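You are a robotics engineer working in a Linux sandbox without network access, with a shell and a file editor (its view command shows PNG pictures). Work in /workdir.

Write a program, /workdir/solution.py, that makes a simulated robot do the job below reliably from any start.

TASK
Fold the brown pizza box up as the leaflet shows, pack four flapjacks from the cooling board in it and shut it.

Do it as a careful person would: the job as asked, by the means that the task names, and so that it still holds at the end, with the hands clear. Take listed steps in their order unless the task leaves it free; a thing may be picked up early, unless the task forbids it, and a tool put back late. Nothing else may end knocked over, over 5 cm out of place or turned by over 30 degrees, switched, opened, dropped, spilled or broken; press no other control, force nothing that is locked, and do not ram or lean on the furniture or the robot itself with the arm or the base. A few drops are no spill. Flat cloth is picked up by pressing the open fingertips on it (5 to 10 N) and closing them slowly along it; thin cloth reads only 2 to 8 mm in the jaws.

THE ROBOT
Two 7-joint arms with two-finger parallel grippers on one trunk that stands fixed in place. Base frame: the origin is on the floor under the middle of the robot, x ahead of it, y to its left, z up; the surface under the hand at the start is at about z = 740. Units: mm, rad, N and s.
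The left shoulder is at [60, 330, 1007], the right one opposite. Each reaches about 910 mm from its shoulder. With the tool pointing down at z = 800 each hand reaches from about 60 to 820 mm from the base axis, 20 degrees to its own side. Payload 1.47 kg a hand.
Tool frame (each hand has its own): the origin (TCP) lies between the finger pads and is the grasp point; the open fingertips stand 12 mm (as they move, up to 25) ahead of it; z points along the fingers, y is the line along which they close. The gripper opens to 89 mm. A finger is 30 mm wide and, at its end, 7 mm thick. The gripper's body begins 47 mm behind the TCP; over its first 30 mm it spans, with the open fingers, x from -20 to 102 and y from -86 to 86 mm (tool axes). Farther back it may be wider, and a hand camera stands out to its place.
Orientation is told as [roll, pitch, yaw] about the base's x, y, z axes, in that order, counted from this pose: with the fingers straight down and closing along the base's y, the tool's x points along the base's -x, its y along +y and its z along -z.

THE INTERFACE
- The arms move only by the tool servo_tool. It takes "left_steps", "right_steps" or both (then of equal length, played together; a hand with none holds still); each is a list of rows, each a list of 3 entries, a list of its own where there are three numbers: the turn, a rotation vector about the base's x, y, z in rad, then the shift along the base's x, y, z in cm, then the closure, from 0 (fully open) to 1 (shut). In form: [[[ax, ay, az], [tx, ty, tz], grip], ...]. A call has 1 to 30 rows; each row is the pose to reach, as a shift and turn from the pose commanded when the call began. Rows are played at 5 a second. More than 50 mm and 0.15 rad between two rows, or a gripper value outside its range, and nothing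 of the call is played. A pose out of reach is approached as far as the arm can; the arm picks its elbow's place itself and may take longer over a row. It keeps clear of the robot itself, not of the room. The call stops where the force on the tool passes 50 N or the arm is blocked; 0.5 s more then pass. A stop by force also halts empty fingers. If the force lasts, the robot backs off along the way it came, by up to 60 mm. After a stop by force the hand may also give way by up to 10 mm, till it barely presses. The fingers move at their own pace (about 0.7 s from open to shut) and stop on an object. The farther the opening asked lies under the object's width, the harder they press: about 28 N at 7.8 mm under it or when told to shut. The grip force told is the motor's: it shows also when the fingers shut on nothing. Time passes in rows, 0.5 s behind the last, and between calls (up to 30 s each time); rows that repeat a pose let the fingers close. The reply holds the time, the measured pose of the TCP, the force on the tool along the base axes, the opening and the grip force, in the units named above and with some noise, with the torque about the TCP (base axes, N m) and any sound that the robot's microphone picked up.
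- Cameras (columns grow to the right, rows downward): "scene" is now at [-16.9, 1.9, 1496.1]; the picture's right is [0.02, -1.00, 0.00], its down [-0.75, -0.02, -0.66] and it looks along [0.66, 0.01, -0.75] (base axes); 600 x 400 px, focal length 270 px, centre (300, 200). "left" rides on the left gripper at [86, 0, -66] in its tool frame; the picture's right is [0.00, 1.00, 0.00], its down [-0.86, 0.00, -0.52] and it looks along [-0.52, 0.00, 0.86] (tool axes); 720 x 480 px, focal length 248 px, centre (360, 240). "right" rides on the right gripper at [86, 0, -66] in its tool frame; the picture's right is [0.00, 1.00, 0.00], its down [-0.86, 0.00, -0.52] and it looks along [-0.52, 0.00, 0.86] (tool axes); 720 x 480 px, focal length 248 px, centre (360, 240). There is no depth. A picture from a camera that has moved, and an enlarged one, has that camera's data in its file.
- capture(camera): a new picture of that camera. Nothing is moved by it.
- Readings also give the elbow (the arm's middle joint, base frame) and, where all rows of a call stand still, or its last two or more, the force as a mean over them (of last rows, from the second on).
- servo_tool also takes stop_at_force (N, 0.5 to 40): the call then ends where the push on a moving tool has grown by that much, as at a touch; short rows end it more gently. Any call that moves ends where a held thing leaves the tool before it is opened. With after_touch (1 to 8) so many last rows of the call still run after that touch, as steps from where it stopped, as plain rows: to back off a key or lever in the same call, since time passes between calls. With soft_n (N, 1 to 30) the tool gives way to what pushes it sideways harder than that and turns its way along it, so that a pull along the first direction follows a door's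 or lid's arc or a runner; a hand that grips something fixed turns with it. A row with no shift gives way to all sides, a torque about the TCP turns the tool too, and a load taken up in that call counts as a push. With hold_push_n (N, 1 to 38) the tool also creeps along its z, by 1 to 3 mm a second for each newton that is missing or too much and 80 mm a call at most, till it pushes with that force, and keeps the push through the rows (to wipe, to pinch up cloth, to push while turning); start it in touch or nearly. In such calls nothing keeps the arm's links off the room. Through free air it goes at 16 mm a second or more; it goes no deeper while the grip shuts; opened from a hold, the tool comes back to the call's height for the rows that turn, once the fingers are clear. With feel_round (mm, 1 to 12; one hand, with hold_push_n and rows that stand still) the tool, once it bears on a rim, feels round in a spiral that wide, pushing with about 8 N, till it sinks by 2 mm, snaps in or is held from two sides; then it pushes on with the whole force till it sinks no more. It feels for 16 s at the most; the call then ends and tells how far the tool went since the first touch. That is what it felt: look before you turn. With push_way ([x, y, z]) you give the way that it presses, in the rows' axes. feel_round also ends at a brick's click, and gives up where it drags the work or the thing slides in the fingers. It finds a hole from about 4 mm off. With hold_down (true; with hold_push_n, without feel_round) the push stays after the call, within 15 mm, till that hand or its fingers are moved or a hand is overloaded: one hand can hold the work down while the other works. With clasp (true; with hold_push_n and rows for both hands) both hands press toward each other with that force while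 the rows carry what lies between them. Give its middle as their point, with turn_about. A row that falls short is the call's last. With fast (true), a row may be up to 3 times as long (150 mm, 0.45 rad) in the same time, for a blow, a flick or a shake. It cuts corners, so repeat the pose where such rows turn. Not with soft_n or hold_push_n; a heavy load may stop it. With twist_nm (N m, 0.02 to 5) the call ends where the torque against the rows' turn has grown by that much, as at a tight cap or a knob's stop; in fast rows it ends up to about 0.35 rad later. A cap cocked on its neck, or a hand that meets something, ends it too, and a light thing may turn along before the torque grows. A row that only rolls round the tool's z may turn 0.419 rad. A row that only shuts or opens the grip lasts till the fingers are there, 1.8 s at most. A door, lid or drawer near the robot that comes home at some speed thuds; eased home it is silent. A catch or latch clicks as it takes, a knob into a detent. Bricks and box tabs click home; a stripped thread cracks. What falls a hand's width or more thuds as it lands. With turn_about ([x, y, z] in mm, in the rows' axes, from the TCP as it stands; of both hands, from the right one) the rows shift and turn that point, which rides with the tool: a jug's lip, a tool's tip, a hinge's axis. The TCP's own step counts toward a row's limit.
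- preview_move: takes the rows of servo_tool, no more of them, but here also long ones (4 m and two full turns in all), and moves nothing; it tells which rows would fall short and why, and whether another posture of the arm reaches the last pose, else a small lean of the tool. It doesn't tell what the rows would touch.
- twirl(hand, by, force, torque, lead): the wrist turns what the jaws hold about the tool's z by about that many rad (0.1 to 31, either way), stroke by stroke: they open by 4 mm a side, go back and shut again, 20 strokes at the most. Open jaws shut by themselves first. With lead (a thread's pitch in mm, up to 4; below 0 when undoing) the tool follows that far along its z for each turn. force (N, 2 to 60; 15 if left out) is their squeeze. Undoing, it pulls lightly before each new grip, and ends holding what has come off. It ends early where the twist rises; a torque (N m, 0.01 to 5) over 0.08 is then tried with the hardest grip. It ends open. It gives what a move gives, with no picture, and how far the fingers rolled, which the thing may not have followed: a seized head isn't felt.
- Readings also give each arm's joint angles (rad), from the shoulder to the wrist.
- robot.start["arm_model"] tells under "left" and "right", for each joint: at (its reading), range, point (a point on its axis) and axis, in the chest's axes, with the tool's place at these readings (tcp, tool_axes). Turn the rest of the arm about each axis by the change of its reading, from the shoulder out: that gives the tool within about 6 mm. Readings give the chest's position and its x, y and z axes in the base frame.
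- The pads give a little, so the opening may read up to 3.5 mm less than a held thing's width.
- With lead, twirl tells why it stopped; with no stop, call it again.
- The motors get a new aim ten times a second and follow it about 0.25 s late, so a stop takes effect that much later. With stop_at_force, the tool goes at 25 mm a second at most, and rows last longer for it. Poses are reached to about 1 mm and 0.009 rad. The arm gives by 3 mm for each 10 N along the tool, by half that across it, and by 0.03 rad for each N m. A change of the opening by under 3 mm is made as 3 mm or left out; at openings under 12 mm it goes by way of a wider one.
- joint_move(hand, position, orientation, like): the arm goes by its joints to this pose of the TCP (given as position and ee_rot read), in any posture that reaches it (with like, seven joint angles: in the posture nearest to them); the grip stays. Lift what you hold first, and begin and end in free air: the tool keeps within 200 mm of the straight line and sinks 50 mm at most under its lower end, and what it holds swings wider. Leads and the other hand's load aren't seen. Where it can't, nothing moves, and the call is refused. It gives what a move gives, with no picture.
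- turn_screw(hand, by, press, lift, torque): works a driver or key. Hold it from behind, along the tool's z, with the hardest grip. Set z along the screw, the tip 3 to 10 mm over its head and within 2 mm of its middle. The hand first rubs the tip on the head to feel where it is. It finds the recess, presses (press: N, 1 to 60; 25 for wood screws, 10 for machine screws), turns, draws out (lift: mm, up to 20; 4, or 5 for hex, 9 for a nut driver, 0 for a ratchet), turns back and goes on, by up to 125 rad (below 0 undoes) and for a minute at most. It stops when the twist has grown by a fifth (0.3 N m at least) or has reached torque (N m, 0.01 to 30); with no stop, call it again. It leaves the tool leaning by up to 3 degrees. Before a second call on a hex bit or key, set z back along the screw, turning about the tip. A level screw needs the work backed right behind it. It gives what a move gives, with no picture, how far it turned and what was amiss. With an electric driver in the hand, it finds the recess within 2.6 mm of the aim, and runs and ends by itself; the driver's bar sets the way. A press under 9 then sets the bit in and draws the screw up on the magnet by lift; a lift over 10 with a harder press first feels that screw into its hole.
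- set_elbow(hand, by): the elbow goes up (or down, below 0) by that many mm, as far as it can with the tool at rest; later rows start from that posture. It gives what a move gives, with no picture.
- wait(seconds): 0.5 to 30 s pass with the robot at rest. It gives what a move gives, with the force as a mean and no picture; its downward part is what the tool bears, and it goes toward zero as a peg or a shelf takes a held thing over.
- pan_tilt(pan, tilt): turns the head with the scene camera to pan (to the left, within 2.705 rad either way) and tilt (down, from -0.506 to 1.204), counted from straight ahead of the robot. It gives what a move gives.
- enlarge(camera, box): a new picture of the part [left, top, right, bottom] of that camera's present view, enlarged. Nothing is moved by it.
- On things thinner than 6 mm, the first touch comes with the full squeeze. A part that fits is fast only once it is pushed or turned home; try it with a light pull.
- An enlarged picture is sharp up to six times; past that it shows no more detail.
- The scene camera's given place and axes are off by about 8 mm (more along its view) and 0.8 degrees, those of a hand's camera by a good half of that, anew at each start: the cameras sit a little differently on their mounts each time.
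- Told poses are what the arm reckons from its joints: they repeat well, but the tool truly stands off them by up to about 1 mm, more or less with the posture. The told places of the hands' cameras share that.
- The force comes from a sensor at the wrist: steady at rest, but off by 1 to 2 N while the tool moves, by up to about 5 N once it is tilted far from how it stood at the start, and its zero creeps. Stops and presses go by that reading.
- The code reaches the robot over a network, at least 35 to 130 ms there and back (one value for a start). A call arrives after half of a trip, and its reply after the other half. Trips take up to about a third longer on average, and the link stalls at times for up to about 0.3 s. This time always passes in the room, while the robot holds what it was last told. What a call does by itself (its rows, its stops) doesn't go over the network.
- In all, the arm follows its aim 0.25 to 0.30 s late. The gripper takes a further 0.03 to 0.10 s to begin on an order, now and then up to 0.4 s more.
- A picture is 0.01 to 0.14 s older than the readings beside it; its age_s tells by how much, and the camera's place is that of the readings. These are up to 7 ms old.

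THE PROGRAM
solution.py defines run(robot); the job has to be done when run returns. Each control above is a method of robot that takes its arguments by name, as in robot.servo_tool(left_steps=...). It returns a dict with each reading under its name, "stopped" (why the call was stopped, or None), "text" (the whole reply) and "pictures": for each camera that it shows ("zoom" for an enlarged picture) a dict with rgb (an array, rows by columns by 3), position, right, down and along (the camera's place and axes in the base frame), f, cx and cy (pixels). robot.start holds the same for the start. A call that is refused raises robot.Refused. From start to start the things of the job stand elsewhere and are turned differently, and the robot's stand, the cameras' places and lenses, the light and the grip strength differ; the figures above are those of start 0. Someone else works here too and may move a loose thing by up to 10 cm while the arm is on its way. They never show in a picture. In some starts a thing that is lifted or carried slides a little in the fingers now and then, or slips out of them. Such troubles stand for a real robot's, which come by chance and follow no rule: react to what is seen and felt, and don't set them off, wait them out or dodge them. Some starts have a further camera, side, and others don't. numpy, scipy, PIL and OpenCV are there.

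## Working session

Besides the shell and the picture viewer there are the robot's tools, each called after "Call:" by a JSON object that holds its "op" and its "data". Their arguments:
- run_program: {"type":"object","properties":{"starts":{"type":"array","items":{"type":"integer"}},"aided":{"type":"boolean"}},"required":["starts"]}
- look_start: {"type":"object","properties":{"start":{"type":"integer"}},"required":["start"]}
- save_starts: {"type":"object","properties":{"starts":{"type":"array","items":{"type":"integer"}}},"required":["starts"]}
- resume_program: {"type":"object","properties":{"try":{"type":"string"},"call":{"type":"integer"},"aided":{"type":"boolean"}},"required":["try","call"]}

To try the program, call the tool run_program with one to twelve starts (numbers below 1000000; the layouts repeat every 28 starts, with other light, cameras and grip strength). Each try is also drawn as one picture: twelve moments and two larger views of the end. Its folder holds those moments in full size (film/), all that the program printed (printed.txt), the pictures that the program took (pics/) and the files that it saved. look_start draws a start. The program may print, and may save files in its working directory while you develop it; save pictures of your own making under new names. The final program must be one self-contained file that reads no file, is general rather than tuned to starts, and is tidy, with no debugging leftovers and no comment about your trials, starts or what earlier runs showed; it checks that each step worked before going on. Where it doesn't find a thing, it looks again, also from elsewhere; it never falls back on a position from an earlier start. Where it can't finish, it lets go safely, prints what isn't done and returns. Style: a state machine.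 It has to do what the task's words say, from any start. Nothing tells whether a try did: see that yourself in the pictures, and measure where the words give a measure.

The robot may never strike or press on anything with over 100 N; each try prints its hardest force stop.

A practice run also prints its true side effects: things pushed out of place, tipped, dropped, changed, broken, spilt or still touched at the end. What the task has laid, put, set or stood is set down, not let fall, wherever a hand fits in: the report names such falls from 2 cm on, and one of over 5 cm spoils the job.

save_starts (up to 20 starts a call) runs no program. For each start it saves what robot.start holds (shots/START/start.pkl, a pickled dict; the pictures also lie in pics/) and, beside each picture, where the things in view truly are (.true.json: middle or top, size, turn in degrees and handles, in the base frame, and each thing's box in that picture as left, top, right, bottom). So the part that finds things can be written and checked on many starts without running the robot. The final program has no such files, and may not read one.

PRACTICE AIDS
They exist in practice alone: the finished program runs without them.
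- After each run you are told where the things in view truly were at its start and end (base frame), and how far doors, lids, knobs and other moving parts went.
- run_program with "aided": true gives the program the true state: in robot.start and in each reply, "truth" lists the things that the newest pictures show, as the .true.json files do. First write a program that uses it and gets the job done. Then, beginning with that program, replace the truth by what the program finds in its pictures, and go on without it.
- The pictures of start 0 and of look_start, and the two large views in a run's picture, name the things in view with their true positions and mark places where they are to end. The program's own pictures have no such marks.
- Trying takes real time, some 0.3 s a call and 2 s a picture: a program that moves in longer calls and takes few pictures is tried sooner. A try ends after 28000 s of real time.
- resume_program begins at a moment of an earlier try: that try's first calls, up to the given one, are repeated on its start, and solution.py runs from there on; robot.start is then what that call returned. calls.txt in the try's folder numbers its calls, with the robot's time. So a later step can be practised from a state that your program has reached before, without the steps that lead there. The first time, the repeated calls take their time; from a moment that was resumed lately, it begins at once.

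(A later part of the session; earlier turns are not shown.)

```bash
cd /workdir && ls && cat dev/lib.py && wc -l dev/*.py
```

```text
dev
geom.py
last.sh
lay.py
lg.sh
log.txt
mk.sh
mont.py
ortho.py
pics
runs
shots
solution.py
start0
summ.py
topd.py
import json, math
import numpy as np
from scipy.spatial.transform import Rotation as Rot
R0 = np.diag([-1.0, 1.0, -1.0])
def rx(d): return Rot.from_euler('x', d, degrees=True).as_matrix()
def ry(d): return Rot.from_euler('y', d, degrees=True).as_matrix()
def rz(d): return Rot.from_euler('z', d, degrees=True).as_matrix()
def V(*a): return np.array(a, float)
def rotv(v): return Rot.from_rotvec(v).as_matrix()
def logr(R): return Rot.from_matrix(R).as_rotvec()
def gw(w): return float(np.clip(1 - w / 88.8, 0, 1))
np.set_printoptions(precision=1, suppress=True, linewidth=200)
class Bot:
    def __init__(s, robot):
        s.r = robot; s.last = robot.start
        s.cmd = {}
        for h in ('left', 'right'):
            p, R = s.meas(h)
            s.cmd[h] = [p, R, gw(s.last[h + '_width']) if s.last[h + '_width'] > 1.5 else 1.0]
        s.parts = {}
        s.note(s.last)
    def note(s, r):
        for t in r.get('truth') or []:
            if t['name'] != 'flapjack': s.parts[t['name'].replace('brown pizza box', '').strip() or 'box'] = dict(t, t=s.last['time_s'])
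    def meas(s, h):
        return np.array(s.last[h + '_position'], float), Rot.from_euler('xyz', s.last[h + '_ee_rot']).as_matrix() @ R0
    def F(s, h): return np.array(s.last[h + '_force'], float)
    def path(s, h, wps, v, w):
        p, R, g = s.cmd[h]; out = []
        for wp in wps:
            p1 = p if wp[0] is None else np.array(wp[0], float)
            R1 = R if len(wp) < 2 or wp[1] is None else wp[1]
            g1 = g if len(wp) < 3 or wp[2] is None else wp[2]
            rv = logr(R1 @ R.T)
            n = max(1, int(np.ceil(max(np.linalg.norm(p1 - p) / v, np.linalg.norm(rv) / w) - 1e-6)))
            for i in range(1, n + 1):
                out.append((p + (p1 - p) * i / n, rotv(rv * i / n) @ R, g1))
            p, R, g = p1, R1, g1
        return out
    def go(s, left=None, right=None, v=40, w=0.13, **kw):
        P = {h: s.path(h, x, v, w) for h, x in (('left', left), ('right', right)) if x}
        n = max(len(x) for x in P.values())
        for h in P: P[h] += [P[h][-1]] * (n - len(P[h]))
        k = 0
        while k < n:
            a = {}
            for h in P:
                p, R, g = s.cmd[h]
                a[h + '_steps'] = [[logr(R1 @ R.T).tolist(), ((p1 - p) / 10).tolist(), float(g1)] for p1, R1, g1 in P[h][k:k + 30]]
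            s.last = s.r.servo_tool(**a, **kw)
            st = s.last['stopped']
            for h in P:
                s.cmd[h] = list(P[h][k:k + 30][-1])
                p, R = s.meas(h)
                if st or 'hold_push_n' in kw or 'soft_n' in kw:
                    s.cmd[h][0] = p
                    if st or 'soft_n' in kw: s.cmd[h][1] = R
                elif h + ' hand out of reach' in s.last['text']:
                    print('  off', h, p, s.cmd[h][0], s.extra()); raise SystemExit
            if st and 'held thing left' in st and not getattr(s, 'carry', False):
                print('  (left)', st)
                rest = {h: P[h][k:] for h in P}
                j = min(int(np.argmin([np.linalg.norm(x[0] - s.cmd[h][0]) for x in rest[h][:int(st.split()[3]) + 1]])) for h in P)
                return s.go(**{h: rest[h][min(j + 1, len(rest[h]) - 1):] for h in P}, v=v, w=w, **kw)
            if st:
                if 'stop_at_force' not in kw: print('  stopped:', st)
                break
            e = s.extra()
            if e: print('  ', e)
            k += 30
        return s.last
    def extra(s):
        return ' | '.join(l for l in s.last['text'].split('\n') if not l.startswith(('time_s', 'left_', 'right_', 'chest', 'head pan', 'left joints', 'right joints', 'stops so far')))
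    def show(s, tag='', hands=('left', 'right')):
        print(tag, 't=%.1f' % s.last['time_s'], *[f"{h[0]}: p{s.meas(h)[0]} F{s.F(h)} w{s.last[h+'_width']}" for h in hands])
    def cap(s, cam):
        r = s.r.capture(camera=cam); s.note(r); return r['pictures'][cam]
    def zoom(s, cam, box):
        r = s.r.enlarge(camera=cam, box=[float(x) for x in box]); s.note(r); s.zr = r; return r['pictures']['zoom']
def proj(c, P):
    d = np.asarray(P, float) - c['position']
    z = d @ c['along']
    return np.stack([c['cx'] + c['f'] * (d @ c['right']) / z, c['cy'] + c['f'] * (d @ c['down']) / z], -1)
def boxframe(b):
    t = b.parts['box']; R = rz(t['yaw']); c = V(t['centre'][0], t['centre'][1], 740)
    return (lambda x, y, z=0: c + R @ V(x, y, z)), R
class Arm:
    def __init__(s, m):
        s.q0 = np.array(m['at']); s.pt = np.array(m['point']); s.ax = np.array(m['axis'])
        s.ax /= np.linalg.norm(s.ax, axis=1)[:, None]
        s.lo, s.hi = np.array(m['range']).T
        s.tcp = np.array(m['tcp']); s.R = np.array(m['tool_axes']).T
    def fk(s, q):
        R = np.eye(3); t = V(0, 0, 1007); pts = []; axs = []
        Rs = Rot.from_rotvec(s.ax * (q - s.q0)[:, None]).as_matrix()
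        for i in range(7):
            pts.append(R @ s.pt[i] + t); axs.append(R @ s.ax[i])
            t = t + R @ (s.pt[i] - Rs[i] @ s.pt[i]); R = R @ Rs[i]
        return R @ s.tcp + t, R @ s.R, np.array(pts), np.array(axs)
    def ik(s, p, R, q, pref=None, it=60):
        q = np.array(q, float)
        for k in range(it):
            pp, RR, pts, axs = s.fk(q)
            e = np.r_[(p - pp) / 300, logr(R @ RR.T)]
            J = np.vstack([np.cross(axs, pp - pts).T / 300, axs.T])
            Ji = J.T @ np.linalg.inv(J @ J.T + 1e-3 * np.eye(6))
            dq = Ji @ e
            if pref is not None and k < it - 10:
                dq += (np.eye(7) - Ji @ J) @ (0.3 * V(1, 1, 1, 0, 0.5, 0, 0) * (pref - q))
            elif np.linalg.norm(e) < 1e-4: break
            q = q + dq * min(1, 0.4 / (np.abs(dq).max() + 1e-9))
            q[:6] = np.clip(q[:6], s.lo[:6], s.hi[:6])
        q[6] = (q[6] + np.pi) % (2 * np.pi) - np.pi
        return q, np.linalg.norm(e)
PREF = V(-0.6, 0.7, 1.2, 1.7, -0.6, 1.2, 0)
def tool(cam, lean_dir=0, lean=0):
    ax = V(-math.sin(math.radians(lean_dir)), math.cos(math.radians(lean_dir)), 0)
    return rotv(ax * math.radians(lean)) @ rz(cam - 180) @ R0
def jm(b, h, p, R):
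    q, e = Arm(b.r.start['arm_model'][h] if 'arm_model' in b.r.start else ARM[h]).ik(p, R, PREF, PREF)
    b.last = b.r.joint_move(hand=h, position=list(map(float, p)), orientation=Rot.from_matrix(R @ R0.T).as_euler('xyz').tolist(), like=q.tolist())
    b.cmd[h][0], b.cmd[h][1] = np.array(p, float), R
    print('jm', h, np.round(q, 2).tolist(), round(e, 3), b.last[h + '_joint angles'], b.extra())
def ang(b, cam='scene', zoom=None):
    b.seen = {}
    r = b.r.capture(camera=cam); b.note(r)
    s = ' '.join(f"{t['name'][16:]}={t['now']:.0f}" for t in r['truth'] if 'now' in t)
    t = b.parts['box']; print('   ', s, '| box', t['centre'], t['yaw'], t['tilt'])
    if zoom:
        c = r['pictures'][cam]; u = proj(c, V(*t['centre']) + V(0, 0, 20)); k = zoom
        b.zoom(cam, [u[0] - k, u[1] - k / 1.5, u[0] + k, u[1] + k / 1.5])
ARM = {'left': {'at': [0.64769, -0.39898, -0.27192, 2.13314, -0.10612, 1.39574, -2.72638], 'range': [[-3.05433, 3.05433], [-2.02458, 2.05949], [-3.05433, 3.05433], [-0.05236, 3.15905], [-3.05433, 3.05433], [-1.65806, 3.10669], [-3.05433, 3.05433]], 'point': [[60.0, 330.0, 0.0], [60.0, 330.0, 0.0], [-30.8, 398.7, 270.0], [14.9, 381.8, 289.6], [339.2, 248.0, 305.6], [339.2, 248.0, 305.6], [408.7, 217.4, 208.6]], 'axis': [[0.0, 0.0, -1.0], [0.6033, 0.7975, 0.0], [0.3098, -0.2343, -0.9215], [0.3837, 0.9176, -0.1044], [-0.9011, 0.3967, 0.1748], [0.4029, 0.9152, 0.0], [0.0007, -0.0003, 1.0]], 'slides': [False, False, False, False, False, False, False], 'tcp': [408.6, 217.5, 58.8], 'tool_axes': [[-1.0, -0.0006, 0.0007], [-0.0006, 1.0, 0.0003], [-0.0007, 0.0003, -1.0]]}, 'right': {'at': [1.45421, -0.32812, -0.89099, 2.10085, -0.26599, 1.2617, -2.46877], 'range': [[-3.05433, 3.05433], [-2.02458, 2.05949], [-3.05433, 3.05433], [-0.05236, 3.15905], [-3.05433, 3.05433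], [-1.65806, 3.10669], [-3.05433, 3.05433]], 'point': [[60.0, -330.0, 0.0], [60.0, -330.0, 0.0], [49.0, -423.8, 277.4], [93.2, -397.5, 288.0], [378.9, -196.0, 255.2], [378.9, -196.0, 255.2], [438.4, -148.6, 158.2]], 'axis': [[0.0, 0.0, 1.0], [-0.9932, 0.1163, 0.0], [-0.0375, -0.3201, 0.9466], [-0.5387, 0.8043, 0.2507], [0.7451, 0.5937, -0.3038], [-0.6231, 0.7821, 0.0002], [0.0003, 0.0005, -1.0]], 'slides': [False, False, False, False, False, False, False], 'tcp': [438.4, -148.5, 8.4], 'tool_axes': [[-1.0, 0.0002, -0.0003], [0.0002, 1.0, 0.0005], [0.0003, 0.0005, -1.0]]}}
import builtins
_LOG = open('log.txt', 'w')
def print(*a): builtins.print(*a, file=_LOG, flush=True)
def reach(w):
    return float(np.interp(w, [0, 18, 44.8, 70, 88.8], [24.5, 25.0, 23.4, 18.7, 12.4]))
def fing(p, R, w, side):
    """TCP that puts the inner tip edge of finger side (+-1 along tool y) at p."""
    return p - R @ V(0, side * w / 2, reach(w))
def angs(b, keys, cam='scene', zoom=None):
    r = b.r.capture(camera=cam); b.note(r); t = b.parts['box']
    seen = {x['name'][16:]: x['now'] for x in r['truth'] if 'now' in x}
    print('      ', {k: seen.get(k) for k in keys} if keys else seen, t['centre'], t['yaw'], t['tilt'])
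    if zoom:
        c = r['pictures'][cam]; u = proj(c, V(*t['centre']) + V(0, 0, 20)); k = zoom
        b.zoom(cam, [u[0] - k, u[1] - k / 1.5, u[0] + k, u[1] + k / 1.5])
def hold(b, h, n):
    b.go(**{h: [(None,)] * 8}, hold_push_n=n, hold_down=True, push_way=[0, 0, -1])
    for k in range(2):
        F = b.F(h) * V(1, 1, 0)
        b.go(**{h: [(b.cmd[h][0] + F * 0.3,)] * 3}, hold_push_n=n, hold_down=True, push_way=[0, 0, -1]); b.show('hold', [h])
   32 dev/e1.py
    5 dev/e10.py
    8 dev/e11.py
   22 dev/e12.py
    3 dev/e13.py
   12 dev/e14.py
   13 dev/e15.py
   24 dev/e16.py
   10 dev/e17.py
   27 dev/e18.py
   16 dev/e19.py
   34 dev/e2.py
   21 dev/e3.py
   28 dev/e4.py
   14 dev/e5.py
   23 dev/e6.py
   25 dev/e7.py
   23 dev/e8.py
   28 dev/e9.py
  152 dev/lib.py
  632 dev/steps.py
 1152 total
```

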